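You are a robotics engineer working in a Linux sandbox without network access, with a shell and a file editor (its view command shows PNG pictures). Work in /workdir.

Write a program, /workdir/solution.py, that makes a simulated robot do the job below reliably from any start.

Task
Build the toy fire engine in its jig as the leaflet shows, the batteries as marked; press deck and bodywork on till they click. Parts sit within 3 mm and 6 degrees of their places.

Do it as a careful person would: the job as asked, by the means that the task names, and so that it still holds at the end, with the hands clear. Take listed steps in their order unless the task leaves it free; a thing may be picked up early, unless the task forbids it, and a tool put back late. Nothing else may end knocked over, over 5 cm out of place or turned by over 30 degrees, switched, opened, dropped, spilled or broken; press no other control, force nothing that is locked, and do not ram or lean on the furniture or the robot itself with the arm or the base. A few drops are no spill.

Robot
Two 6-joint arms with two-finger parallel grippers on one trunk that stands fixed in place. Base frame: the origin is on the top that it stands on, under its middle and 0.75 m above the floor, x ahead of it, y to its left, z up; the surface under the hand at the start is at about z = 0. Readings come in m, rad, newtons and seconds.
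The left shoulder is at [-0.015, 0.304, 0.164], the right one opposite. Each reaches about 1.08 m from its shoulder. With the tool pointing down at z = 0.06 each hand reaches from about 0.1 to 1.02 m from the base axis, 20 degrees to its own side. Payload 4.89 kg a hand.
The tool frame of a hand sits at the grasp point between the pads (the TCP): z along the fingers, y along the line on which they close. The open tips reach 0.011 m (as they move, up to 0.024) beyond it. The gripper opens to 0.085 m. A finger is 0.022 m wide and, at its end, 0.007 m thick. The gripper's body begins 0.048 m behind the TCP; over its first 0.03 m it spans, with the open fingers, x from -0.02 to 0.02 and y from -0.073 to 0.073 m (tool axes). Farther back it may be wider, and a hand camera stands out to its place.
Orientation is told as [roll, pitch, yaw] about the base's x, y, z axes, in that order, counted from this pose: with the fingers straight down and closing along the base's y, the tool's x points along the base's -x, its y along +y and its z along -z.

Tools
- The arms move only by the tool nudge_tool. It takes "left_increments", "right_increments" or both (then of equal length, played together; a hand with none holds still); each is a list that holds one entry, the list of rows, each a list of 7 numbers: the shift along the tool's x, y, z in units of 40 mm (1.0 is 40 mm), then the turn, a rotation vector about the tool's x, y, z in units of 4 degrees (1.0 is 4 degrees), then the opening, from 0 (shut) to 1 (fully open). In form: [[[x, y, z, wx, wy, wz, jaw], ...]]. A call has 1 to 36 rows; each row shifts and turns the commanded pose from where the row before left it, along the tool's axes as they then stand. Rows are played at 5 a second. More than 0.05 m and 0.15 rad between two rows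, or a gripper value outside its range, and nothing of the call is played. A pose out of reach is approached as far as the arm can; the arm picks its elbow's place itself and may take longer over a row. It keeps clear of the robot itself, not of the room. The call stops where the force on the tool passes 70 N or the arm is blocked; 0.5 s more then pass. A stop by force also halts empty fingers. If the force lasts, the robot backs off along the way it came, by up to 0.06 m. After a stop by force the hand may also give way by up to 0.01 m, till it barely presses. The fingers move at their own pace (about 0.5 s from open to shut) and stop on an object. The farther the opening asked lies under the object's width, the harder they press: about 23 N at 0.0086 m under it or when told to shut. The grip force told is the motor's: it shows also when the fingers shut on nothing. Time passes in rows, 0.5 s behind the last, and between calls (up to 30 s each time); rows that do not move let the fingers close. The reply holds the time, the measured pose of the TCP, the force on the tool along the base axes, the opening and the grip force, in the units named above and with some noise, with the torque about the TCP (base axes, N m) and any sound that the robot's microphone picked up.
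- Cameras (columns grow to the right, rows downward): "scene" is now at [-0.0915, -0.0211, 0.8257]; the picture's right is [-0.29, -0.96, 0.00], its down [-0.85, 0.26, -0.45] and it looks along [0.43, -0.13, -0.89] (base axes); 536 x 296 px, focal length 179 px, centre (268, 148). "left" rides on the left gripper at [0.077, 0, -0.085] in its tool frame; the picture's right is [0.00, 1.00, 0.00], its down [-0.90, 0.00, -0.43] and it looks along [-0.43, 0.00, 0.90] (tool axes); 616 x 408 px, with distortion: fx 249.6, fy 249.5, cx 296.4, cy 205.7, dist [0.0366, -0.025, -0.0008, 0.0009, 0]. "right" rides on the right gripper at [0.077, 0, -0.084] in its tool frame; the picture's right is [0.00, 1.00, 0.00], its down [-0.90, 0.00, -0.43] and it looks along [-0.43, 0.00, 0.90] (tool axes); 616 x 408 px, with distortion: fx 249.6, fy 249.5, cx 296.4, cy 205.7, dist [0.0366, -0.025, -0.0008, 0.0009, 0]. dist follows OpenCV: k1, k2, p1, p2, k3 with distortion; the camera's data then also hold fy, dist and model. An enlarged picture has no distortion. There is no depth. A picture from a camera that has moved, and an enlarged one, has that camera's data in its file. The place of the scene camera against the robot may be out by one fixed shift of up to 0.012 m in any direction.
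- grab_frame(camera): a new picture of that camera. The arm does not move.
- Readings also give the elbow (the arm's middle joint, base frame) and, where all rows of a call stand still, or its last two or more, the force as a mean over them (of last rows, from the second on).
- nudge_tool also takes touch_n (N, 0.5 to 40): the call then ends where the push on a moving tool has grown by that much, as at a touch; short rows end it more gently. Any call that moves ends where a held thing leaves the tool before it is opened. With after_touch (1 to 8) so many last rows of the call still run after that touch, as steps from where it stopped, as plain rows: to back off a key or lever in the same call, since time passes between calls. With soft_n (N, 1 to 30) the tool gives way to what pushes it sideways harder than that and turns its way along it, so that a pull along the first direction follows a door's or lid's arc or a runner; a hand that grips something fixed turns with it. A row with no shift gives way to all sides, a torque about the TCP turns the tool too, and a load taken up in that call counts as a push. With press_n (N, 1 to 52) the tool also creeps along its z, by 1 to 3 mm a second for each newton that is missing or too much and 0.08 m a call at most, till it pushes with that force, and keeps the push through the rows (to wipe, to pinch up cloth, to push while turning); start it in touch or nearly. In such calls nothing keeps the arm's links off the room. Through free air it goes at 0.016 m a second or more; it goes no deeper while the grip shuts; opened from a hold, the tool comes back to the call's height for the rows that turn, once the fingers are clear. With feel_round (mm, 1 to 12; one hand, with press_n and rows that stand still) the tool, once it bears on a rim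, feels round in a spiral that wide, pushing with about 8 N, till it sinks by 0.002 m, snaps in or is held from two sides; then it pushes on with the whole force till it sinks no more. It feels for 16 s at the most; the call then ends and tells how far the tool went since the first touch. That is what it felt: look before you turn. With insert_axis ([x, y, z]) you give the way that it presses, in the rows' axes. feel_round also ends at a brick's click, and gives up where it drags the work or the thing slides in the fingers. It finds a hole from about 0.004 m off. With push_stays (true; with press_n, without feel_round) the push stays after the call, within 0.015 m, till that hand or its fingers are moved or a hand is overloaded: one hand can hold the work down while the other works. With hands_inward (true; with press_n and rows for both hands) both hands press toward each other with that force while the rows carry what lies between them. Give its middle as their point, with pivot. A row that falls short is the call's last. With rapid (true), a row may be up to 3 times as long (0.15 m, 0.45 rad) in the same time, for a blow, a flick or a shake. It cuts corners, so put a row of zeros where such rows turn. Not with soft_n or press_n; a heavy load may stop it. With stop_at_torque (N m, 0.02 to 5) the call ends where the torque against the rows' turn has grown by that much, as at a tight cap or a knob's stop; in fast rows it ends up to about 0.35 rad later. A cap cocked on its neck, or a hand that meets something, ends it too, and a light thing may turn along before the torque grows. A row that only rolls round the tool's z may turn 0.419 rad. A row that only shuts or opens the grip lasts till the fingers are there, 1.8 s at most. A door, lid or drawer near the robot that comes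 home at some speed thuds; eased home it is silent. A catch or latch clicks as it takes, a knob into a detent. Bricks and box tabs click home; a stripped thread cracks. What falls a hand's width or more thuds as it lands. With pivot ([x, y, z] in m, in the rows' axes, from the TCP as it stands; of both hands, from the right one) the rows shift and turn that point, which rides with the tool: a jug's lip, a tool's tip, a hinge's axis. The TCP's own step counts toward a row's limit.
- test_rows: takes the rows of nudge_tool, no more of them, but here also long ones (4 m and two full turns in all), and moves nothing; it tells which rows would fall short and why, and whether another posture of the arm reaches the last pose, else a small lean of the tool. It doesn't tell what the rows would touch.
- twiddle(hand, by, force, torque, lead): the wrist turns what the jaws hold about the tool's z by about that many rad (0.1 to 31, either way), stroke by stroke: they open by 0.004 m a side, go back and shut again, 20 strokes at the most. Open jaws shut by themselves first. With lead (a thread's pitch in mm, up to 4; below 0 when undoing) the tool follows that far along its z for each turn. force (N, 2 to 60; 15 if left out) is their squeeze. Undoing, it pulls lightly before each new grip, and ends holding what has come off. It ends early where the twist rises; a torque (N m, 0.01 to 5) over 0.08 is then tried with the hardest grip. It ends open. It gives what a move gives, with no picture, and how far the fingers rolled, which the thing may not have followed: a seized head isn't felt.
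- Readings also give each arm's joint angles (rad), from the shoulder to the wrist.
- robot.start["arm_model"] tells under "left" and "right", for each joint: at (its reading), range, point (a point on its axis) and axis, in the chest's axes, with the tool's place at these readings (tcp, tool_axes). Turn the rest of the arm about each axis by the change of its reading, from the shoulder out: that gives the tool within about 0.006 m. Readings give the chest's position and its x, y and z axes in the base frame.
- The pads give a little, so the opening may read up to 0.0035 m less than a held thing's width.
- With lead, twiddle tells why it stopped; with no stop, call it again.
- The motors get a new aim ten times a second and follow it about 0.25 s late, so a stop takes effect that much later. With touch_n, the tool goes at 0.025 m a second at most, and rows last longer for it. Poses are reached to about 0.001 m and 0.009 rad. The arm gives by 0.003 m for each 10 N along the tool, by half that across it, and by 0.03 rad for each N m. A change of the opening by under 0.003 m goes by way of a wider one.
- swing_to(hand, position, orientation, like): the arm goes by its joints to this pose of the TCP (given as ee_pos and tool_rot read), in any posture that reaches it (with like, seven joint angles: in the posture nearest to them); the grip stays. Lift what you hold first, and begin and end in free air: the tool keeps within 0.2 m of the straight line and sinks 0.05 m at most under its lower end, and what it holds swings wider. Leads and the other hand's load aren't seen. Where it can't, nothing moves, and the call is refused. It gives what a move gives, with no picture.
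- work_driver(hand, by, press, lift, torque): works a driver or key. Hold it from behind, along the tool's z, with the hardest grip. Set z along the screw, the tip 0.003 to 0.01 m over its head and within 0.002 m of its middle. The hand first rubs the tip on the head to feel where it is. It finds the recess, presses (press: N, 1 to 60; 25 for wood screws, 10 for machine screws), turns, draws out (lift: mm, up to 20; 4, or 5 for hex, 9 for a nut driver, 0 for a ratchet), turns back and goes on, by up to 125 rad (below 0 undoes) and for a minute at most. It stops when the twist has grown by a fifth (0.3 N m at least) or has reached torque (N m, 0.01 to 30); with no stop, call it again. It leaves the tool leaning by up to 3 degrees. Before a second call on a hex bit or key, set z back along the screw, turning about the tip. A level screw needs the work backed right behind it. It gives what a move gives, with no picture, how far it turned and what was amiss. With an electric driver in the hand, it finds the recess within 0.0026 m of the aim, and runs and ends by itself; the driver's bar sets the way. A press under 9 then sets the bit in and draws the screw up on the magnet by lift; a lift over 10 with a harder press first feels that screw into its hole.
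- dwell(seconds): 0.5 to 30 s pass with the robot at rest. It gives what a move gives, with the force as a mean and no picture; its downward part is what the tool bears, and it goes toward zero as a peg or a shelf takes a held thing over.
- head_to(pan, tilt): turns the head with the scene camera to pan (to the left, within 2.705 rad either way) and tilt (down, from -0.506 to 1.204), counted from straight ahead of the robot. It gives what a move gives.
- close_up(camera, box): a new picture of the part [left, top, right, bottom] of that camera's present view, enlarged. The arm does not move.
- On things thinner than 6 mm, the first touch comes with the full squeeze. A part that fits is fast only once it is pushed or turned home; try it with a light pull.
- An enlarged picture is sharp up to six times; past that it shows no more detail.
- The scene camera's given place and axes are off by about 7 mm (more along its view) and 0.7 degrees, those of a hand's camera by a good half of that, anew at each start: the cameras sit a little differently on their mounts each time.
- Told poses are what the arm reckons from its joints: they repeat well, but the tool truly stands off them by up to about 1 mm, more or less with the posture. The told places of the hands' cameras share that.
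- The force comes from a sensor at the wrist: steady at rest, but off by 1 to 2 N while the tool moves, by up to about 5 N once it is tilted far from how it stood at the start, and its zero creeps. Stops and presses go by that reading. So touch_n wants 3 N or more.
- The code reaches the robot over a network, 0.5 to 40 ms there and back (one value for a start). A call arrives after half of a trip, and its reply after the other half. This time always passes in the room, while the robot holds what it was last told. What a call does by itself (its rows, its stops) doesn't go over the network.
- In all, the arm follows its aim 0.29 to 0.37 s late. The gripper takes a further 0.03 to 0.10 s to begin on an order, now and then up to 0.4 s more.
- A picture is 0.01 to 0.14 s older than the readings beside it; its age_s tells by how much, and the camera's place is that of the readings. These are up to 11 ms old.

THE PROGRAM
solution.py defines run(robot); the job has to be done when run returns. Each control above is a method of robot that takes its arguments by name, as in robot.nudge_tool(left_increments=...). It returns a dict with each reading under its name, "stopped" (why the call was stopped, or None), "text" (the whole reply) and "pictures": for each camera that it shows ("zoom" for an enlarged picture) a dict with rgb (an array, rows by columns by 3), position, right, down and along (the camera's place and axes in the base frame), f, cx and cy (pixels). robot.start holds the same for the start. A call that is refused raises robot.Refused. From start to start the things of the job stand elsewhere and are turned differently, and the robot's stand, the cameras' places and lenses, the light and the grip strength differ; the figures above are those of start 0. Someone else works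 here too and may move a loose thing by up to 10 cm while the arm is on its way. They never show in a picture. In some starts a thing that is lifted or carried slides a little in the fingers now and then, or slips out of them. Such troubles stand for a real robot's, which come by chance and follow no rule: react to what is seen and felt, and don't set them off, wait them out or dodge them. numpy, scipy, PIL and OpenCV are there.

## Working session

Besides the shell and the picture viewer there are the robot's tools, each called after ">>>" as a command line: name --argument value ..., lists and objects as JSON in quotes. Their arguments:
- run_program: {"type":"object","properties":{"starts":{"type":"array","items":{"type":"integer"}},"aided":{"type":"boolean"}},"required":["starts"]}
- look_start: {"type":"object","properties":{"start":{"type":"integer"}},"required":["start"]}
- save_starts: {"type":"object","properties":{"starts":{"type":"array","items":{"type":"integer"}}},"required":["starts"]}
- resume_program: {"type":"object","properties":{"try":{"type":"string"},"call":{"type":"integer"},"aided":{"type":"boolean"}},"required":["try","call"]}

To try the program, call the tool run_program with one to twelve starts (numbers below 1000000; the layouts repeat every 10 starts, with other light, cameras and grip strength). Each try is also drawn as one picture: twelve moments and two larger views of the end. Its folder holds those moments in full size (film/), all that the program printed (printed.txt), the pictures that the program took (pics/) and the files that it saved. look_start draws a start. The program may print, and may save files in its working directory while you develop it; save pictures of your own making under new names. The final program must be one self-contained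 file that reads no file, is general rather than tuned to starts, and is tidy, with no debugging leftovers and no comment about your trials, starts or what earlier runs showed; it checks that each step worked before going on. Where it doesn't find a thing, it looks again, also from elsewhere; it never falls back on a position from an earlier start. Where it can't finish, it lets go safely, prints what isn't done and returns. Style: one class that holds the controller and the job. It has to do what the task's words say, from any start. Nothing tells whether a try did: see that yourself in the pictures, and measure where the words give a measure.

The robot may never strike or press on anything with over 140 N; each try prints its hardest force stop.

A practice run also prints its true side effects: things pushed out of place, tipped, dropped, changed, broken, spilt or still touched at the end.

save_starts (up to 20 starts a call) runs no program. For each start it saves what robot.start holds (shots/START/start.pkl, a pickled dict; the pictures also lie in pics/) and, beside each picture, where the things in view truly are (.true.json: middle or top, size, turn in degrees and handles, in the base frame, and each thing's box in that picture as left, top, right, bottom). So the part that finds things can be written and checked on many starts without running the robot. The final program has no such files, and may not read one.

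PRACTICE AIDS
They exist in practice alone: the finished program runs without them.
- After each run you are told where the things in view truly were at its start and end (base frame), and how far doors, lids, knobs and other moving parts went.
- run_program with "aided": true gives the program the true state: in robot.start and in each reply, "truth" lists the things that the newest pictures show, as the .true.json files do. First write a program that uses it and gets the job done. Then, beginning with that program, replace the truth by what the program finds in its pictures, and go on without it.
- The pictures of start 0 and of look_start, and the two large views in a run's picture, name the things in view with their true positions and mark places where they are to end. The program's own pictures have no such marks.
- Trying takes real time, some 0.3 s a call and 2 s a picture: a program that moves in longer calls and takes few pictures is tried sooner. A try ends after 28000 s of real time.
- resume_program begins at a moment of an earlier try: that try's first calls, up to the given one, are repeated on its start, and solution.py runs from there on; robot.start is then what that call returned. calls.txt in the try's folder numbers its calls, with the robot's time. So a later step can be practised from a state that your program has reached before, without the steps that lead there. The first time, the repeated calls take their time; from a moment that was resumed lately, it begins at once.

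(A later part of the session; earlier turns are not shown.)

```bash
cd /workdir; cat runs/009_start2/log.txt | cut -c1-260
```

```text
1 t5.7 nudge l 21  (213.2,811.3,360.7 y68.6) F [-0.2, -0.1, -0.7] w85.3 g0 
3 t9.8 nudge r 17  (361.9,-299.8,359.9 y-0.1) F [0.0, -1.4, 1.1] w85.3 g0 
4 grab_frame right
  identify jig [(0.51, '(271.3,-582.2,0.1 y-90.2)')]
5 t14.9 nudge l 11  (-250.5,702.8,358.8 y137.4) F [0.0, 0.2, -0.5] w85.3 g0 
7 t17.8 nudge r 11  (304.0,-582.1,170.5 y0.0) F [0.3, -1.0, 1.7] w85.3 g0 
8 close_up right
   fit 8 engine d [-0.3, -0.3, 1.1] [-0.2, -0.1, -0.0] q 0.58
   fit 8 engine d [0.3, 0.3, 1.1] [0.2, 0.1, -0.0] q 0.53
10 t21.4 nudge r 14  (276.2,-550.0,169.7 y83.0) F [1.7, 1.6, 0.6] w85.3 g0 
11 close_up right
   fit 11 engine d [-1.1, -0.3, 1.6] [-0.1, -0.1, -0.0] q 0.58
13 t27.2 nudge r 25  (275.3,-613.8,169.7 y-82.6) F [-1.6, -1.8, 0.3] w85.3 g0 
14 close_up right
   fit 14 engine d [0.8, -0.9, 1.6] [-0.2, -0.0, 0.0] q 0.58
  calibrate right True [0.0, 0.9, 1.5] [-0.09, 0.1, -0.0] (274.1,-579.5,0.0 y-90.2)
16 t31.3 nudge r 16  (363.3,-965.4,347.0 y-1.3) F [0.7, 0.2, 1.1] w85.3 g0 
17 grab_frame right
19 t33.5 nudge r 6  (412.4,-819.2,360.7 y-0.0) F [0.1, -1.2, 0.9] w85.3 g0 
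20 grab_frame right
22 t36.1 nudge r 8  (412.1,-578.7,360.5 y0.1) F [0.1, -1.6, 1.4] w85.3 g0 
23 grab_frame right
25 t38.7 nudge r 8  (412.5,-339.6,359.4 y0.0) F [0.1, -1.1, 1.0] w85.3 g0 
26 grab_frame right
28 t41.3 nudge r 8  (413.3,-100.2,360.3 y0.0) F [0.1, -1.6, 1.3] w85.3 g0 
29 grab_frame right
  identify tank [(0.64, '(273.7,-821.0,-0.0 y-123.0)')]
  identify deck [(0.5, '(106.1,-959.4,0.1 y85.2)')]
  identify chassis [(0.4, '(112.8,-177.1,-0.0 y41.9)')]
  identify ladder [(0.55, '(411.8,-831.8,-0.0 y-97.1)')]
  identify cab [(0.72, '(350.9,-981.5,-0.0 y-103.7)')]
  identify gearbox [(0.59, '(417.8,-565.9,-0.0 y104.7)')]
  identify axle [(0.59, '(152.6,-596.9,-0.1 y172.2)'), (0.63, '(485.3,-217.6,-0.3 y15.6)'), (0.58, '(371.4,-437.0,-0.2 y37.5)')]
  identify battery [(0.59, '(467.5,-415.0,5.0 y-9.3)'), (0.53, '(458.7,-460.0,5.0 y-8.5)')]
  identify turntable [(0.5, '(353.0,-685.4,0.0 y18.5)')]
  identify reel [(0.59, '(485.5,-837.9,0.0 y0.0)'), (0.56, '(453.1,-315.7,0.0 y0.0)')]
  identify lightbar [(0.54, '(488.0,-620.4,-0.0 y112.9)')]
  identify seat [(0.58, '(481.9,-733.7,-0.0 y83.7)')]
== prepare (call 29, t 41, wall 54)
== chassis (call 29, t 41, wall 57)
  PICK chassis right cost 0.8 lean 10 room 6.0 at (112.8,-177.1,-0.0 y41.9) goal (274.1,-579.5,21.0 y-90.2)
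31 t63.7 nudge r 12  (120.9,-168.5,91.5 y41.9) F [0.5, -0.3, 0.4] w72.0 g0 
32 close_up right
   rec 32 chassis (112.8,-177.1,-0.0 y41.9) -> (112.4,-177.5,-0.6 y42.1) q 0.43
34 t65.3 nudge r 2  (120.6,-170.8,56.1 y41.8) F [0.3, 0.0, 0.3] w72.0 g0 
35 t67.2 nudge r 2 {'touch_n': 4} (120.1,-170.0,22.9 y42.3) F [0.1, 0.2, 0.4] w72.0 g0 
36 t68.3 nudge r 2  (119.9,-170.1,21.8 y42.3) F [0.4, 0.3, 0.5] w72.0 g0 
37 t69.3 nudge r 2  (120.9,-170.6,22.8 y41.9) F [0.6, 0.0, 0.5] w72.0 g0 
38 t70.3 nudge r 1  (120.9,-170.5,23.1 y41.9) F [0.2, -0.1, 0.3] w56.0 g20 
40 t76.6 nudge r 28  (275.0,-589.0,59.6 y-90.1) F [-1.2, -1.0, -0.5] w56.0 g20 
41 close_up right
   fit 41 chassis d [-0.8, 0.0, 1.1] [-0.0, 1.0, -0.3] q 0.47
   fit 41 engine d [0.9, 0.3, -0.1] [-0.0, -0.0, -0.0] q 0.67
42 t77.9 nudge r 2  (274.0,-591.9,56.7 y-90.5) F [-0.8, -0.9, -0.8] w56.0 g19 
43 t79.0 nudge r 2  (274.4,-591.3,56.5 y-90.5) F [-1.2, -0.8, -0.8] w56.0 g20 
44 t80.4 nudge r 2 {'touch_n': 5} (274.1,-592.0,45.0 y-90.5) F [-0.9, -1.2, 0.6] w56.0 g19 stopped in row 2 (right hand): TOUCH
  NOTE chassis down [-0.2, -0.5, -1.8] F [-0.9, -1.2, 0.6]
45 t81.8 nudge r 1  (274.1,-592.0,45.0 y-90.5) F [-1.0, -1.0, 0.4] w61.5 g0 
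46 t83.0 nudge r 3  (274.0,-591.6,86.8 y-90.5) F [-0.5, -1.5, -0.3] w61.5 g0 
47 close_up right
   fit 47 engine d [0.6, 0.1, -0.0] [-0.0, 0.0, -0.0] q 0.63
   fit 47 chassis d [0.5, -0.1, -1.3] [0.0, -0.1, -0.1] q 0.50
== rear axle (call 47, t 83, wall 91)
  PICK axle right cost 0.3 lean 0 room 6.0 at (485.3,-217.6,-0.3 y15.6) goal (274.4,-465.5,11.2 y-90.2)
49 t88.2 nudge r 20  (475.1,-181.8,92.2 y15.6) F [-0.1, -0.9, 0.2] w30.5 g0 
50 close_up right
   rec 50 axle (485.3,-217.6,-0.3 y15.6) -> (486.3,-217.1,-1.4 y15.5) q 0.58
52 t89.5 nudge r 2  (476.5,-182.4,76.1 y15.6) F [-0.2, -0.8, 0.3] w30.5 g0 
53 t90.8 nudge r 1 {'touch_n': 4} (476.9,-183.0,57.1 y15.6) F [-0.4, -0.6, 0.7] w30.5 g0 
54 t91.8 nudge r 2  (476.8,-183.0,57.2 y15.1) F [-0.2, -0.5, 0.6] w30.5 g0 
55 t92.8 nudge r 2  (476.6,-181.7,57.1 y15.6) F [0.4, -0.3, -0.1] w30.5 g0 
56 t93.9 nudge r 1  (476.6,-181.7,57.2 y15.6) F [0.0, -0.3, 0.2] w14.0 g20 
58 t99.2 nudge r 23  (310.6,-465.7,89.6 y-90.1) F [-0.3, 0.0, -0.3] w14.0 g21 
59 close_up right
   fit 59 axle d [-1.3, -0.3, 1.7] [0.5, 1.8, 0.1] q 0.65
   fit 59 engine d [1.2, 0.4, -0.3] [-0.0, -0.0, 0.2] q 0.39
60 t100.6 nudge r 2  (311.3,-469.4,82.9 y-90.2) F [-0.4, -0.8, -0.1] w14.0 g21 
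61 t101.6 nudge r 2  (309.9,-469.9,82.6 y-89.5) F [-0.5, -0.5, -0.5] w14.0 g20 
62 t102.6 nudge r 2  (311.2,-469.2,82.5 y-90.1) F [-0.2, -0.7, -0.3] w14.0 g20 
63 t104.2 nudge r 2 {'touch_n': 5} (310.1,-469.9,68.8 y-89.6) F [-0.4, -0.8, 0.8] w14.0 g20 stopped in row 2 (right hand): TOUCH
  NOTE rear axle down [-0.5, -0.3, -0.3] F [-0.4, -0.8, 0.8]
64 t105.2 nudge r 1  (310.1,-469.9,68.7 y-89.6) F [-0.4, -0.9, 0.0] w18.7 g0 
65 t106.4 nudge r 3  (310.1,-469.6,115.0 y-89.6) F [-0.3, -0.8, -0.3] w18.7 g0 
66 close_up right
   fit 66 engine d [1.0, -0.3, 0.4] [0.0, 0.0, 0.0] q 0.38
   fit 66 axle d [0.2, -0.5, -1.3] [0.0, 0.8, 0.6] q 0.70
== middle axle (call 66, t 106, wall 113)
  PICK axle right cost 0.4 lean 1 room 6.0 at (371.4,-437.0,-0.2 y37.5) goal (274.2,-537.5,11.2 y-90.2)
68 t111.4 nudge r 19  (349.8,-408.0,94.8 y37.6) F [0.0, -0.6, 0.1] w30.0 g0 
69 close_up right
   rec 69 axle (371.4,-437.0,-0.2 y37.5) -> (372.3,-435.9,-1.9 y37.1) q 0.60
   rec 69 battery (458.7,-460.0,5.0 y-8.5) -> (459.5,-460.3,4.9 y-8.9) q 0.58
71 t112.7 nudge r 2  (350.4,-407.0,74.5 y37.1) F [-0.2, -0.5, 0.5] w30.0 g0 
72 t114.2 nudge r 1 {'touch_n': 4} (350.6,-407.1,57.1 y37.1) F [0.1, -0.5, -0.2] w30.0 g0 
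73 t115.2 nudge r 2  (350.5,-407.2,56.2 y37.1) F [0.0, -0.3, 0.3] w30.0 g0 
74 t116.3 nudge r 1  (350.5,-407.2,56.3 y37.1) F [0.0, -0.3, 0.2] w14.0 g18 
76 t122.2 nudge r 26  (309.5,-538.0,88.8 y-90.1) F [-0.3, -0.7, 0.0] w14.0 g19 
77 close_up right
   fit 77 axle d [-0.6, -0.1, -0.4] [0.0, 2.2, 0.1] q 0.64
   fit 77 engine d [0.9, 0.2, 0.2] [0.0, 0.0, 0.2] q 0.48
78 t123.8 nudge r 3  (310.6,-533.0,82.7 y-90.1) F [0.2, -0.1, -0.3] w14.0 g19 
79 t124.8 nudge r 2  (310.1,-533.9,82.6 y-90.1) F [0.6, -0.1, -0.6] w14.0 g19 
80 t126.4 nudge r 2 {'touch_n': 5} (310.3,-533.5,68.3 y-89.6) F [0.2, 0.0, 1.1] w14.0 g19 stopped in row 2 (right hand): TOUCH
  NOTE middle axle down [-0.0, -0.0, -0.6] F [0.2, 0.0, 1.1]
81 t127.8 nudge r 1  (310.3,-533.5,68.2 y-89.6) F [0.2, 0.2, -0.2] w18.7 g0 
82 t129.0 nudge r 3  (310.2,-533.3,114.9 y-89.6) F [0.7, -0.1, -0.3] w18.7 g0 
83 close_up right
   fit 83 engine d [0.7, 0.1, 0.1] [0.0, 0.0, 0.3] q 0.50
   fit 83 axle d [0.7, -0.1, -0.7] [-0.1, -0.2, 0.1] q 0.71
== front axle (call 83, t 129, wall 134)
  PICK axle right cost 1.0 lean 15 room 6.0 at (152.6,-596.9,-0.1 y172.2) goal (273.8,-679.5,11.2 y-90.2)
85 t133.3 nudge r 16  (156.9,-634.0,95.7 y-7.8) F [0.0, -0.8, 0.2] w30.0 g0 
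86 close_up right
   rec 86 axle (152.6,-596.9,-0.1 y172.2) -> (152.9,-597.0,-1.7 y172.3) q 0.62
88 t134.5 nudge r 2  (156.8,-634.4,77.6 y-7.8) F [-0.1, -0.9, 0.8] w30.0 g0 
89 t136.0 nudge r 1 {'touch_n': 4} (157.7,-633.8,54.9 y-7.4) F [-0.2, -1.3, 0.6] w30.0 g0 
90 t137.0 nudge r 2  (157.9,-634.0,55.2 y-7.9) F [-0.6, -0.9, 1.0] w30.0 g0 
91 t138.1 nudge r 1  (157.9,-634.0,55.2 y-7.9) F [-0.5, -0.9, 0.8] w13.5 g19 
93 t143.2 nudge r 22  (238.4,-679.7,88.8 y-89.9) F [0.1, -0.1, -0.2] w13.5 g18 
94 close_up right
   fit 94 axle d [-0.3, 0.1, 0.1] [0.1, 1.9, -0.1] q 0.64
   fit 94 engine d [0.5, -0.1, -1.1] [0.0, 0.0, 0.2] q 0.45
95 t144.8 nudge r 3  (237.4,-675.5,81.8 y-90.3) F [0.5, 0.4, -0.6] w13.5 g19 
96 t146.3 nudge r 2 {'touch_n': 5} (237.9,-675.1,68.8 y-90.2) F [0.3, -0.2, 1.2] w13.5 g18 stopped in row 2 (right hand): TOUCH
  NOTE front axle down [0.1, 0.4, 0.7] F [0.3, -0.2, 1.2]
97 t147.3 nudge r 1  (237.8,-675.3,68.8 y-90.1) F [0.6, 0.0, 0.1] w18.7 g0 
98 t148.5 nudge r 3  (237.8,-674.9,114.5 y-90.1) F [0.3, 0.2, -0.2] w18.7 g0 
99 close_up right
   fit 99 engine d [1.8, -0.1, -0.9] [0.0, -0.0, 0.3] q 0.44
   fit 99 axle d [-0.9, 0.1, 0.4] [-0.3, -1.0, -0.4] q 0.69
== left battery (call 99, t 148, wall 152)
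101 t151.0 nudge r 7  (274.7,-534.8,119.6 y-90.2) F [-1.6, -2.3, -0.5] w18.7 g0 
102 close_up right
   fit 102 chassis d [-0.6, -0.4, -1.3] [-0.0, -0.0, 0.2] q 0.43
  PICK battery right cost 0.6 lean 0 room 6.0 at (467.5,-415.0,5.0 y-9.3) goal (288.3,-502.0,25.4 y-90.2)
104 t155.6 nudge r 18  (467.3,-414.8,92.8 y-9.2) F [0.1, -0.3, -0.4] w30.0 g0 
105 close_up right
   rec 105 battery (467.5,-415.0,5.0 y-9.3) -> (467.6,-415.5,5.0 y-8.3) q 0.57
   rec 105 battery (459.5,-460.3,4.9 y-8.9) -> (460.8,-460.6,4.8 y-8.9) q 0.52
107 t156.9 nudge r 2  (467.3,-415.6,53.4 y-8.2) F [-0.3, -0.6, 0.1] w30.0 g0 
108 t158.2 nudge r 1 {'touch_n': 4} (467.3,-415.7,34.4 y-8.2) F [-0.5, -0.2, 0.0] w30.0 g0 
109 t159.2 nudge r 1  (467.3,-415.7,34.4 y-8.2) F [-0.5, -0.3, 0.0] w14.0 g19 
111 t163.7 nudge r 19  (288.2,-501.4,74.8 y-90.5) F [-0.3, -0.5, 0.0] w14.0 g18 
112 close_up right
   fit 112 battery d [-0.8, -0.3, -0.4] [0.0, 3.0, 0.3] q 0.39
   fit 112 engine d [0.5, -0.3, -0.4] [0.0, -0.0, 0.3] q 0.44
113 t165.3 nudge r 2  (288.2,-506.3,64.9 y-89.4) F [0.5, 2.6, 6.3] w14.0 g20 
114 t166.3 nudge r 2  (288.1,-507.2,62.8 y-89.7) F [1.6, 1.9, 5.5] w14.0 g19 
115 t167.4 nudge r 2 {'touch_n': 5} (288.4,-507.5,59.9 y-89.9) F [0.0, 0.1, 0.2] w14.0 g19 stopped in row 2 (right hand): TOUCH
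  NOTE left battery down [0.4, -0.7, 11.3] F [0.0, 0.1, 0.2]
116 t168.4 nudge r 6 {'touch_n': 12} (288.2,-507.3,59.5 y-89.9) F [-0.1, 0.0, -0.3] w14.0 g20 stopped in row 3 (right hand): TOUCH
  NOTE left battery pressed [0.2, -0.5, 10.9] F [-0.1, 0.0, -0.3]
117 t169.4 nudge r 1  (288.2,-507.4,59.6 y-89.9) F [-0.2, -0.1, -0.2] w19.2 g0 
118 t170.7 nudge r 3  (288.0,-506.6,106.2 y-89.9) F [0.2, -0.2, -0.4] w19.2 g0 
119 close_up right
   fit 119 engine d [1.9, 0.3, -0.6] [-0.0, 0.0, -0.5] q 0.38
   fit 119 battery d [0.6, -1.3, 2.5] [0.2, 1.2, 0.2] q 0.37
== right battery (call 119, t 171, wall 173)
  PICK battery right cost 1.7 lean 10 room 6.0 at (460.8,-460.6,4.8 y-8.9) goal (260.3,-501.9,25.4 y89.8)
121 t174.7 nudge r 14  (457.3,-460.0,95.2 y-8.7) F [-0.2, -0.1, -0.5] w30.0 g0 
122 close_up right
   rec 122 battery (460.8,-460.6,4.8 y-8.9) -> (461.3,-461.2,4.7 y-9.0) q 0.58
124 t175.9 nudge r 2  (457.3,-460.1,53.8 y-8.7) F [-0.1, 0.4, -0.1] w30.0 g0 
125 t177.2 nudge r 1 {'touch_n': 4} (457.7,-461.2,35.8 y-9.2) F [0.2, 0.5, -0.1] w30.0 g0 
126 t178.2 nudge r 2  (457.7,-461.2,36.0 y-9.2) F [0.0, 0.6, 0.2] w30.0 g0 
127 t179.2 nudge r 2  (458.5,-460.3,36.1 y-8.6) F [-0.1, 0.2, -0.2] w30.0 g0 
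128 t180.3 nudge r 1  (458.5,-460.3,36.0 y-8.6) F [0.0, 0.2, 0.4] w14.0 g18 
130 t185.2 nudge r 21  (259.4,-505.0,77.1 y89.8) F [-0.6, -1.2, -0.3] w14.0 g18 
131 close_up right
   fit 131 battery d [-1.6, -0.1, 0.8] [0.0, -0.1, 0.1] q 0.54
   fit 131 engine d [-0.5, 0.5, -1.1] [-0.0, -0.0, -0.2] q 0.38
132 t186.8 nudge r 2  (262.3,-505.6,73.3 y89.8) F [-0.5, -1.0, -0.1] w14.0 g19 
133 t187.8 nudge r 2  (260.5,-504.5,73.2 y89.7) F [-0.6, -1.0, -0.5] w14.0 g18 
134 t188.9 nudge r 2  (261.3,-504.7,74.1 y89.8) F [-0.5, -0.5, -0.5] w14.0 g18 
135 t190.2 nudge r 2 {'touch_n': 5} (261.9,-504.9,63.9 y89.8) F [-0.1, -1.0, 0.7] w14.0 g18 stopped in row 2 (right hand): TOUCH
  NOTE right battery down [0.8, -0.2, 4.6] F [-0.1, -1.0, 0.7]
136 t191.3 nudge r 4 {'touch_n': 12} (261.5,-505.0,62.9 y89.8) F [-0.4, -0.8, -0.5] w14.0 g18 stopped in row 3 (right hand): TOUCH
  NOTE right battery pressed [0.4, -0.3, 3.6] F [-0.4, -0.8, -0.5]
137 t192.3 nudge r 1  (261.7,-505.0,64.1 y89.8) F [-0.2, -1.1, -0.5] w19.2 g0 
138 t193.6 nudge r 3  (260.9,-504.3,110.3 y89.8) F [-0.2, -0.8, -0.7] w19.2 g0 
139 close_up right
   fit 139 engine d [-0.2, 0.4, -1.4] [-0.0, -0.0, -0.2] q 0.38
   fit 139 battery d [1.1, -0.2, 0.9] [-0.0, 1.3, 2.3] q 0.50
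== gearbox (call 139, t 194, wall 194)
  PICK gearbox right cost 0.7 lean 0 room 6.0 at (417.8,-565.9,-0.0 y104.7) goal (274.0,-608.5,25.4 y-90.2)
141 t196.2 nudge r 6  (419.1,-570.4,93.4 y104.8) F [-0.8, -0.4, -0.3] w42.0 g0 
142 close_up right
   rec 142 gearbox (417.8,-565.9,-0.0 y104.7) -> (418.8,-565.8,-0.1 y105.8) q 0.36
   rec 142 lightbar (488.0,-620.4,-0.0 y112.9) -> (487.6,-620.0,-0.0 y113.3) q 0.60
144 t197.5 nudge r 2  (420.0,-571.3,53.5 y105.5) F [-0.4, -0.4, -0.5] w42.0 g0 
145 t199.0 nudge r 1 {'touch_n': 4} (420.7,-570.5,32.8 y106.0) F [-0.1, -0.3, -0.3] w42.0 g0 
146 t200.0 nudge r 2  (420.7,-570.3,31.9 y105.5) F [0.0, -0.4, -0.5] w42.0 g0 
147 t201.0 nudge r 2  (419.5,-570.5,30.8 y106.0) F [0.0, -0.6, -0.1] w42.0 g0 
148 t202.0 nudge r 1  (419.6,-570.4,30.8 y106.0) F [0.0, -0.6, -0.1] w26.0 g21 
150 t209.7 nudge r 35  (274.0,-604.0,72.2 y-90.2) F [-0.3, -0.6, -0.4] w26.0 g21 
151 close_up right
   fit 151 gearbox d [0.3, -0.0, -1.1] [-0.0, 1.2, 0.6] q 0.46
   fit 151 engine d [2.3, 0.8, -1.3] [-0.0, -0.0, -0.3] q 0.41
152 t211.3 nudge r 2  (274.3,-605.8,65.0 y-90.2) F [-0.1, -0.5, -0.8] w26.0 g21 
153 t212.3 nudge r 2  (275.6,-606.5,66.0 y-89.7) F [-0.2, -0.9, -0.7] w26.0 g21 
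154 t213.3 nudge r 2  (274.0,-606.7,65.9 y-89.8) F [0.1, -0.4, -0.6] w26.0 g21 
155 t214.7 nudge r 2 {'touch_n': 5} (274.7,-607.3,59.9 y-89.9) F [-0.2, -0.4, 1.0] w26.0 g21 stopped in row 2 (right hand): TOUCH
  NOTE gearbox down [-0.0, -1.0, 2.9] F [-0.2, -0.4, 1.0]
156 t215.7 nudge r 4 {'touch_n': 12} (274.6,-607.1,59.8 y-89.9) F [0.0, -0.9, 0.5] w26.0 g20 stopped in row 3 (right hand): TOUCH
  NOTE gearbox pressed [-0.1, -0.8, 2.8] F [0.0, -0.9, 0.5]
157 t217.1 nudge r 1  (275.0,-606.6,59.6 y-89.9) F [-0.1, -0.5, -0.5] w31.2 g0 
158 t218.4 nudge r 3  (274.6,-606.4,100.5 y-89.9) F [0.1, -0.2, -0.8] w31.2 g0 
159 close_up right
   fit 159 engine d [2.0, 1.0, -1.3] [-0.0, -0.0, -0.2] q 0.43
   fit 159 gearbox d [0.6, 0.6, -1.9] [-0.3, 0.1, -0.2] q 0.24
== deck (call 159, t 218, wall 219)
  PICK deck right cost 0.7 lean 0 room 6.0 at (106.1,-959.4,0.1 y85.2) goal (274.1,-579.5,30.0 y-90.2)
161 t221.9 nudge r 11  (107.1,-954.3,90.2 y-94.5) F [-0.3, -0.8, -0.6] w72.0 g0 
162 close_up right
   rec 162 deck (106.1,-959.4,0.1 y85.2) -> (106.4,-959.6,0.1 y85.0) q 0.55
164 t223.2 nudge r 2  (107.3,-954.9,61.0 y-95.2) F [0.0, -0.1, -0.5] w72.0 g0 
165 t225.4 nudge r 2 {'touch_n': 4} (106.5,-954.6,22.8 y-95.2) F [-0.1, -0.3, -0.6] w72.0 g0 
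166 t226.4 nudge r 1  (106.5,-954.6,22.9 y-95.2) F [0.5, -0.9, -0.4] w56.0 g20 
168 t233.5 nudge r 32  (272.5,-583.6,82.7 y89.8) F [0.0, 0.1, -1.2] w56.0 g20 
169 close_up right
   fit 169 deck d [0.1, -0.3, 0.2] [-0.0, 0.1, -0.1] q 0.51
   fit 169 engine d [0.0, 0.8, -0.4] [-0.0, 0.0, -0.1] q 0.63
170 t235.2 nudge r 2  (274.8,-586.3,76.0 y89.7) F [-0.3, -0.5, -1.7] w56.0 g20 
171 t236.8 nudge r 3 {'touch_n': 5} (274.7,-586.6,59.3 y89.7) F [-0.5, -0.4, -0.3] w56.0 g20 stopped in row 3 (right hand): TOUCH
  NOTE deck down [0.2, -0.4, 6.7] F [-0.5, -0.4, -0.3]
172 t238.7 nudge r 5 {'touch_n': 30} (274.9,-587.2,49.9 y89.8) F [1.5, -1.3, 2.0] w56.0 g20 stopped in row 5 (right hand): TOUCH
  NOTE deck pressed [0.4, -1.0, -2.7] F [1.5, -1.3, 2.0]
173 t239.9 nudge r 1  (274.6,-586.0,49.6 y89.8) F [0.0, -0.8, -0.7] w61.5 g0 
174 t241.1 nudge r 3  (274.7,-586.0,105.2 y89.8) F [-0.2, -0.6, -0.7] w61.5 g0 
175 close_up right
   fit 175 engine d [-0.9, 0.1, -0.3] [-0.0, 0.0, -0.1] q 0.55
   fit 175 deck d [1.6, 0.4, 6.4] [0.5, -1.0, 0.0] q 0.54
== left reel (call 175, t 241, wall 244)
calls 175 t 241.1 wall 244
```

```bash
cd /workdir && cat dev/w.py dev/s4.py dev/env.py dev/pk.py dev/show.py dev/photo.py dev/ba.py dev/b1.py; ls runs/009_start2 | head -80; ls shots | head -40
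```

```text
exec(open('/workdir/dev/env.py').read())
def world(L):
    fx,bare,tr,jig=pickle.load(open(f'/workdir/dev/world{L}.pkl','rb'))
    b=FireEngineBuilder(Record(start={})); b.jig=flat(*jig[:2,3],0,yaw_of(jig)); b.bare=bare
    b.fixed=shape((GREY,[s.corners/MM for s in fx.solids if abs(s.corners[:,2].max()-.045)>1e-4]))
    for (k,_,_),W in tr.items():
        if not any(p.kind==k and norm(p.pose[:2,3]-W[:2,3])<.01 for p in b.loose): b.loose.append(Record(kind=k,pose=W,barred=[],sure=True))
    b.active='right' if jig[1,3]<0 else 'left'; b.mount={b.active:flat()}; b.plus_forward={'left battery':True,'right battery':False}
    b.bare=cv2.morphologyEx((b.bare|footprint(b.things())).astype(np.uint8),cv2.MORPH_CLOSE,np.ones((9,9)))>0
    return b
def tag(pl):
    lean=np.degrees(np.arccos(-take_of(pl)[2,2]))
    return f"{pl.hand[0].upper()}{pl.cost:.1f}"+(f"/{lean:.0f}d" if lean>1 else '')+(f"/g{pl.room/MM:.0f}" if pl.room<.005 else '')
def simulate(b):
    out=[]; ok=True
    def relay(p,st):
        pl=b.relay_plan(p,st)
        if pl: out.append(f"[{p.kind[:3]}>{tag(pl)}]"); p.pose=pl.goal; b.active=pl.hand; b.mount[pl.hand]=flat()
        else: out.append(f"[{p.kind[:3]}>none]")
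        return pl
    for p in b.loose:
        st=[s for s in STEPS if s.kind==p.kind][0]
        if not b.at_turn(st).direct_plan(p): relay(p,st)
    for st in STEPS:
        b.step=st; P=[p for p in b.loose if p.kind==st.kind]
        opts=[pl for p in P for pl in [b.direct_plan(p)] if pl]
        if not opts:
            for p in P:
                if relay(p,st): opts=[pl for pl in [b.direct_plan(p)] if pl]; break
        if opts:
            pl=min(opts,key=lambda o:o.cost); p=pl.part; b.active=pl.hand; b.mount[pl.hand]=flat(); out.append(st.kind[:3]+':'+tag(pl))
        else: p=P[0]; out.append(f"{st.kind[:3]}:NONE{np.round(p.pose[:2,3],2)}"); ok=False
        b.loose=[q for q in b.loose if q is not p]; b.built[st.name]=Record(kind=st.kind,pose=b.seat_of(st,flat()))
    return ok,' '.join(out)
exec(open('/workdir/dev/w.py').read())
for L in map(int,sys.argv[1:] or range(10)):
    t0=time.time(); r=simulate(world(L)); print(L,'%.0fs'%(time.time()-t0),*r,flush=True)
import sys,pickle,glob,time; sys.path.insert(0,'/workdir/dev')
from sheet import sheet
_src=''.join(open(_f).read() for _f in sorted(glob.glob('/workdir/src/*.py'))); open('/workdir/dev/_all.py','w').write(_src); exec(compile(_src,'/workdir/dev/_all.py','exec'))
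NAMES={'chassis':'chassis','wheel axle':'axle','drive gearbox':'gearbox','penlight battery':'battery','bench seat':'seat','hose reel':'reel','deck':'deck','cab':'cab','light bar':'lightbar','tank body':'tank','turntable':'turntable','ladder':'ladder'}
def true_pose(t):
    k=NAMES[t['name']]; m=flat(t['centre'][0],t['centre'][1],{'battery':.005}.get(k,0),np.radians(t['yaw']))
    return k,(m@flat(-.003) if k=='deck' else m)
def draw(p,S,W,gamma=.7,scale=1,others=(),im=None,col=(255,0,255)):
    if im is None: im=(255*(p.rgb/255.)**gamma).astype(np.uint8); im=cv2.resize(im,None,fx=scale,fy=scale,interpolation=cv2.INTER_CUBIC)
    e=visible_edges(p,S,W,others,3/scale)
    for a in np.round((project(p,moved(W,e.points))+.5)*scale-.5).astype(int): im[a[1],a[0]]=col
    return im
exec(open('/workdir/dev/env.py').read())
def load(run,n):
    d=Record(**pickle.load(open(f'/workdir/runs/{run}/pic_{n:03d}.pkl','rb')))
    d.view=as_view(d.pic,np.eye(4) if d.mount is None else d.mount,[(gripper(round(d.width)),d.tool)])
    d.engine=[] if d.jig is None else [(SHAPES[p.kind],d.jig@p.pose) for p in d.built.values()]
    return d
def crop(im,x0,y0,x1,y1,s=2): return cv2.resize(im[y0:y1,x0:x1],None,fx=s,fy=s,interpolation=cv2.INTER_CUBIC)
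def fitpic(run,n): return cv2.imread(f'/workdir/runs/{run}/fit_{n:03d}.png')[...,::-1].copy()
"""show.py RUN cols n n n ... (fit overlay if there is one; rN raw)"""
import sys,os,pickle,cv2,numpy as np; sys.path.insert(0,'/workdir/dev')
from sheet import sheet
r='/workdir/runs/'+sys.argv[1]; ims=[]
for a in sys.argv[3:]:
    n=int(a.lstrip('r')); f=f'{r}/fit_{n:03d}.png'
    im=cv2.imread(f)[...,::-1].copy() if os.path.exists(f) and a[0]!='r' else (255*(pickle.load(open(f'{r}/pic_{n:03d}.pkl','rb'))['pic']['rgb']/255.)**.7).astype(np.uint8)
    cv2.putText(im,a,(4,18),0,.6,(255,255,0),2); ims.append(im)
sheet(ims,int(sys.argv[2]),name='/workdir/dev/v.png')
def photos(b,hand,boxes,dist=.22,ways=None):
    b.jaw[hand]=JAW
    for box in boxes:
        P=moved(b.jig,block(*box)*MM); c=P.mean(0); n=0
        for slant,toward in ways or [(0,0),(.75,PI),(.75,PI/2),(.75,-PI/2),(.55,0),(.7,2.3),(.7,-2.3)]:
            for yaw in (toward+PI,toward,toward+PI/2,toward-PI/2):
                g=viewpoint(c,dist,wrap(yaw),slant,toward)
                if arm_allows(hand,[g]) and b.travel(hand,g,3): b.close_up(hand,P,5*MM); n+=1; break
        say('box',box,n)
globals()['photos']=photos
exec(open('/workdir/dev/pk.py').read())
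from scipy.spatial import cKDTree
def bundle(views,build,P0,sig,jig,mount,reaches=(8,5,3,2,2),per_view=(.0004,.001),msig=(.005,.01),jsig=(.003,.003,1e-6,.01),extra=None):
    """build(P)->groups in the jig frame; returns P, jig, mount, per-view corrections"""
    names=list(P0); n=len(names); nv=len(views)
    x=np.concatenate([[P0[k] for k in names],np.zeros(10+6*nv)]); x0=x.copy()
    s=np.array([sig.get(k,sig.get('*',1.)) for k in names]+[msig[0]]*3+[msig[1]]*3+list(jsig)+([per_view[0]]*3+[per_view[1]]*3)*nv)
    P=lambda x:Record(**dict(zip(names,x[:n])))
    cor=lambda x:np.concatenate([c for _,g in build(P(x)) for c in g])*MM
    def poses(x,i): return views[i].told@mount@twist(x[n:n+6])@twist(x[n+10+6*i:n+16+6*i]), jig@flat(*x[n+6:n+10])
    for R in reaches:
        S=shape(*build(P(x))); I=np.eye(len(x)); dC=np.array([(cor(x+.01*I[k])-S.corners)/.01 for k in range(n)]).reshape(n,-1,3)
        off=np.cumsum([0]+[len(so.corners) for so in S.solids])
        E=np.concatenate([o+cKDTree(so.corners).query(so.edges)[1] for o,so in zip(off,S.solids)])
        A,B=S.corners[E[:,0]],S.corners[E[:,1]]; JJ,rr,ww,vi=[],[],[],[]
        for i,v in enumerate(views):
            v.camera,W=poses(x,i); e=visible_edges(v,S,W,extra or ())
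            if len(e.weight)<8: continue
            o,c=edge_offsets(v,e,W,R); d=B-A; J=np.zeros((len(o),len(x)))
            u=((e.points@d.T)-(A*d).sum(1))/(d*d).sum(1); uc=np.clip(u,0,1)
            dist=(e.points**2).sum(1)[:,None]-2*e.points@A.T+(A*A).sum(1)-(2*u*uc-uc*uc)*(d*d).sum(1); k=dist.argmin(1); u=u[np.arange(len(k)),k][:,None]
            sl=edge_slopes(v,e,W,W)
            J[:,:n]=((dC[:,E[k,0]]*(1-u)+dC[:,E[k,1]]*u)*sl[:,:3]).sum(-1).T
            J[:,n:n+6]=J[:,n+10+6*i:n+16+6*i]=-edge_slopes(v,e,W,v.camera); J[:,n+6:n+10]=sl[:,[0,1,2,5]]
            JJ.append(J); rr.append(o); ww.append(e.weight*c*.1); vi+=[i]*len(o)
        J,r,w=np.concatenate(JJ),np.concatenate(rr),np.concatenate(ww); dx=np.zeros(len(x))
        for it in range(5):
            k=w/(1+((r-J@dx)/(R*.5))**2)**2; H=J.T@(J*k[:,None])+np.diag(1/s**2); dx=np.linalg.solve(H,J.T@(k*r)-(x-x0)/s**2)
        x+=dx
    sd=np.sqrt(np.diag(inv(H))); res=r-J@dx; vi=np.array(vi)
    print('res',[round(float(np.average(np.minimum(np.abs(res[vi==i]),2),weights=w[vi==i])),2) for i in np.unique(vi)])
    print(' '.join(f'{k}={x[i]:.2f}({sd[i]:.1f})' for i,k in enumerate(names)))
    M=mount@twist(x[n:n+6]); W=jig@flat(*x[n+6:n+10]); pv=x[n+10:].reshape(-1,6)
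    print('mount',np.round(M[:3,3]/MM,2),np.round(np.degrees(turn_of(M)),2),'jig',np.round(W[:3,3]/MM,2),round(np.degrees(yaw_of(W)),2),'view rms',np.round(pv[:,:3].std(0)/MM,2),np.round(np.degrees(pv[:,3:].std(0)),2))
    for i,v in enumerate(views): v.camera=poses(x,i)[0]
    return P(x),W,M,shape(*build(P(x)))
def at(groups,m): return [(c,[moved(m,np.array(s)*MM)/MM for s in g]) for c,g in groups]
def groups_of(kind,m=np.eye(4)): return [(so.colour,[moved(m,so.corners)/MM]) for so in SHAPES[kind].solids]
def ortho(v,M,z,x0,x1,y0,y1,k,gamma=.6,tick=10,plane='z'):
    X,Y=np.meshgrid(x0+(np.arange(int((x1-x0)*k))+.5)/k,y1-(np.arange(int((y1-y0)*k))+.5)/k)
    Z=np.full_like(X,z); P=np.stack({'z':[X,Y,Z],'y':[X,Z,Y],'x':[Z,X,Y]}[plane],-1)
    q=project(v,moved(M,P*MM)).astype(np.float32)
    im=cv2.remap((255*(v.rgb/255.)**gamma).astype(np.uint8),q[...,0],q[...,1],cv2.INTER_CUBIC); ov=im.copy()
    for x in range(int(np.ceil(x0/tick))*tick,int(x1),tick):
        cv2.line(ov,(int((x-x0)*k),0),(int((x-x0)*k),im.shape[0]),(0,0,255),1); cv2.putText(im,str(x),(int((x-x0)*k)+1,10),0,.35,(255,255,0))
    for y in range(int(np.ceil(y0/tick))*tick,int(y1),tick):
        cv2.line(ov,(0,int((y1-y)*k)),(im.shape[1],int((y1-y)*k)),(0,0,255),1); cv2.putText(im,str(y),(0,int((y1-y)*k)-1),0,.35,(255,255,0))
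    return cv2.addWeighted(im,.8,ov,.2,0)
exec(open('/workdir/dev/ba.py').read())
def jig_groups(p):
    return [(CREAM,[block(-p.L,p.L,-p.W,p.W,0,p.H,p.bv),block(-p.pl,p.pl,-p.pw,p.pw,5,p.top,1),
        block(-130.5,p.kx,p.ky0,p.ky1,20,p.kz,(0,1.5,1.5,1.5),3),
        *mirrored(block(p.e0,p.e1,-p.ew,p.ew,5,p.ez,(3,0,1.5,1.5),3),x=True),
        *mirrored(block(p.s0,p.s1,p.sy0,p.sy1,5,p.sz,(1.5,1.5,3,0),3),y=True),*mirrored(block(p.s2,p.s3,p.sy0,p.sy1,5,p.sz,(1.5,1.5,3,0),3),y=True)]),
        (STEEL,mirrored(lathe(p.bx,p.by,[(p.br,5),(p.br,p.H+1)]),True,True))]
def chassis_groups(p):
    F=p.F
    S=[block(-123,p.cl,-p.ci,p.ci,0,F),block(-p.cl,-123,-6,p.ci,0,F),block(-p.cl,-123,-p.ci,-18,0,F),peg(p.p1x,p.p1y,3,p.pz,p.pr),peg(p.p2x,0,3,p.pz,p.pr),
       block(p.g0,p.g1,-10,10,3,p.gz),block(p.g2,p.g3,-10,10,3,p.gz)]
    O=[block(-p.cl,p.cl,p.ci,p.cw,0,p.ch),block(-28,-5,p.gy0,p.gy1,3,p.gz),block(32,48,p.gy0,p.gy1,3,p.gz),block(53,86,p.gy2,p.gy3,3,p.gz)]
    for x in (p.a1,p.a2,p.a3):
        O+=[block(x-7,x+7,p.fy0,p.fy1,3,10.35),block(x-p.fo,x-p.fi,p.fy0,p.fy1,3,p.fz,(.5,2.5,1.5,1.5),2.2),block(x+p.fi,x+p.fo,p.fy0,p.fy1,3,p.fz,(2.5,.5,1.5,1.5),2.2)]
    for s in (1,-1):
        O+=[block(p.BX-25,p.BX+25,p.BY+s*p.r0,p.BY+s*p.r1,3,p.rz),block(p.BX+s*p.w0,p.BX+s*p.w1,p.BY-8,p.BY+8,3,p.wz)]
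    return [(DARK,S+[h for o in O for h in mirrored(o,y=True)]),(WHITE,[b for x in (p.MX-p.Md,p.MX+p.Md) for b in mirrored(block(x-p.ml,x+p.ml,p.MY-p.mw,p.MY+p.mw,F,F+.1),y=True)])]
def axle_groups(p):
    return [(BLACK,mirrored(lathe(0,0,[(p.R-p.wc,p.y0),(p.R,p.y0+p.wc),(p.R,p.y1-p.wc),(p.R-p.wc,p.y1)],'y',32),y=True)),(WHITE,[lathe(0,0,[(p.sr,-p.sl),(p.sr,p.sl)],'y')]),
            (STEEL,[lathe(0,0,[(p.rr,-30),(p.rr,30)],'y',18),*mirrored(lathe(0,0,[(p.hr,40),(p.hr,p.y1+.3)],'y'),y=True)])]
def build(p):
    C=flat(p.cx*MM,p.cy*MM,p.top*MM,p.cyaw*MM)
    return jig_groups(p)+at(chassis_groups(p),C)+[g for x,y in ((p.x1,p.u1),(p.x2,p.u2),(p.x3,p.u3)) for g in at(axle_groups(p),C@flat(x*MM,y*MM,p.az*MM))]
P0=dict(L=158,W=52,H=7.5,bv=1.5,pl=130.5,pw=24.2,top=22,kx=-123.8,ky0=-17,ky1=-7,kz=29,e0=131,e1=137.6,ew=20,ez=28.5,s0=-18,s1=-6,s2=62,s3=74,sy0=28.6,sy1=37.1,sz=29,bx=148,by=41,br=5.8,
 F=4.4,cl=130,cw=28,ci=25.3,ch=9,p1x=-122,p1y=14,p2x=119,pz=30,pr=3.1,g0=-31.7,g1=-28.7,g2=86.7,g3=89.7,gz=10.7,gy0=13.7,gy1=16.7,gy2=10.7,gy3=13.7,a1=-114,a2=-42,a3=100,fy0=19,fy1=24.4,fi=2.4,fo=7,fz=21.5,
 BX=-77.55,BY=14,r0=7.55,r1=10.5,rz=9.1,w0=25.8,w1=27.3,wz=16.2,MX=-77.55,Md=15,ml=4.5,mw=1,MY=14,R=21.7,wc=2,y0=29,y1=43,sr=5.5,sl=10,rr=1.5,hr=13,cx=0,cy=0,cyaw=0,x1=-114,x2=-42,x3=100,u1=0,u2=0,u3=0,az=11.85)
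if __name__=='__main__':
    D=[load('010_start2',int(f[-7:-4])) for f in sorted(glob.glob('/workdir/runs/010_start2/pic_*.pkl'))]
    for d in D: d.view.hidden_by=arm_scene('right',d.tool,d.width)
    V=[d.view for d in D]
    p,W,M,S=bundle(V,build,P0,{'*':1.,'cyaw':5},D[0].jig,D[0].mount)
    pickle.dump((vars(p),W,M,[v.camera for v in V]),open('/workdir/dev/b1.pkl','wb'))
    sheet([draw(V[i],S,W,.6,1.4) for i in (1,7,8,10,13,14)],2)
calls.txt
film
film.png
fit_008.png
fit_011.png
fit_014.png
fit_032.png
fit_041.png
fit_047.png
fit_050.png
fit_059.png
fit_066.png
fit_069.png
fit_077.png
fit_083.png
fit_086.png
fit_094.png
fit_099.png
fit_102.png
fit_105.png
fit_112.png
fit_119.png
fit_122.png
fit_131.png
fit_139.png
fit_142.png
fit_151.png
fit_159.png
fit_162.png
fit_169.png
fit_175.png
log.txt
pic_004.pkl
pic_008.pkl
pic_011.pkl
pic_014.pkl
pic_017.pkl
pic_020.pkl
pic_023.pkl
pic_026.pkl
pic_029.pkl
pic_032.pkl
pic_041.pkl
pic_047.pkl
pic_050.pkl
pic_059.pkl
pic_066.pkl
pic_069.pkl
pic_077.pkl
pic_083.pkl
pic_086.pkl
pic_094.pkl
pic_099.pkl
pic_102.pkl
pic_105.pkl
pic_112.pkl
pic_119.pkl
pic_122.pkl
pic_131.pkl
pic_139.pkl
pic_142.pkl
pic_151.pkl
pic_159.pkl
pic_162.pkl
pic_169.pkl
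pic_175.pkl
pics
printed.txt
solution.py
state_029.pkl
state_047.pkl
state_066.pkl
state_083.pkl
state_099.pkl
state_119.pkl
state_139.pkl
state_159.pkl
state_175.pkl
0
1
10
11
12
13
14
15
16
17
18
19
2
20
21
22
23
24
25
26
27
28
29
3
4
5
6
7
8
9
```

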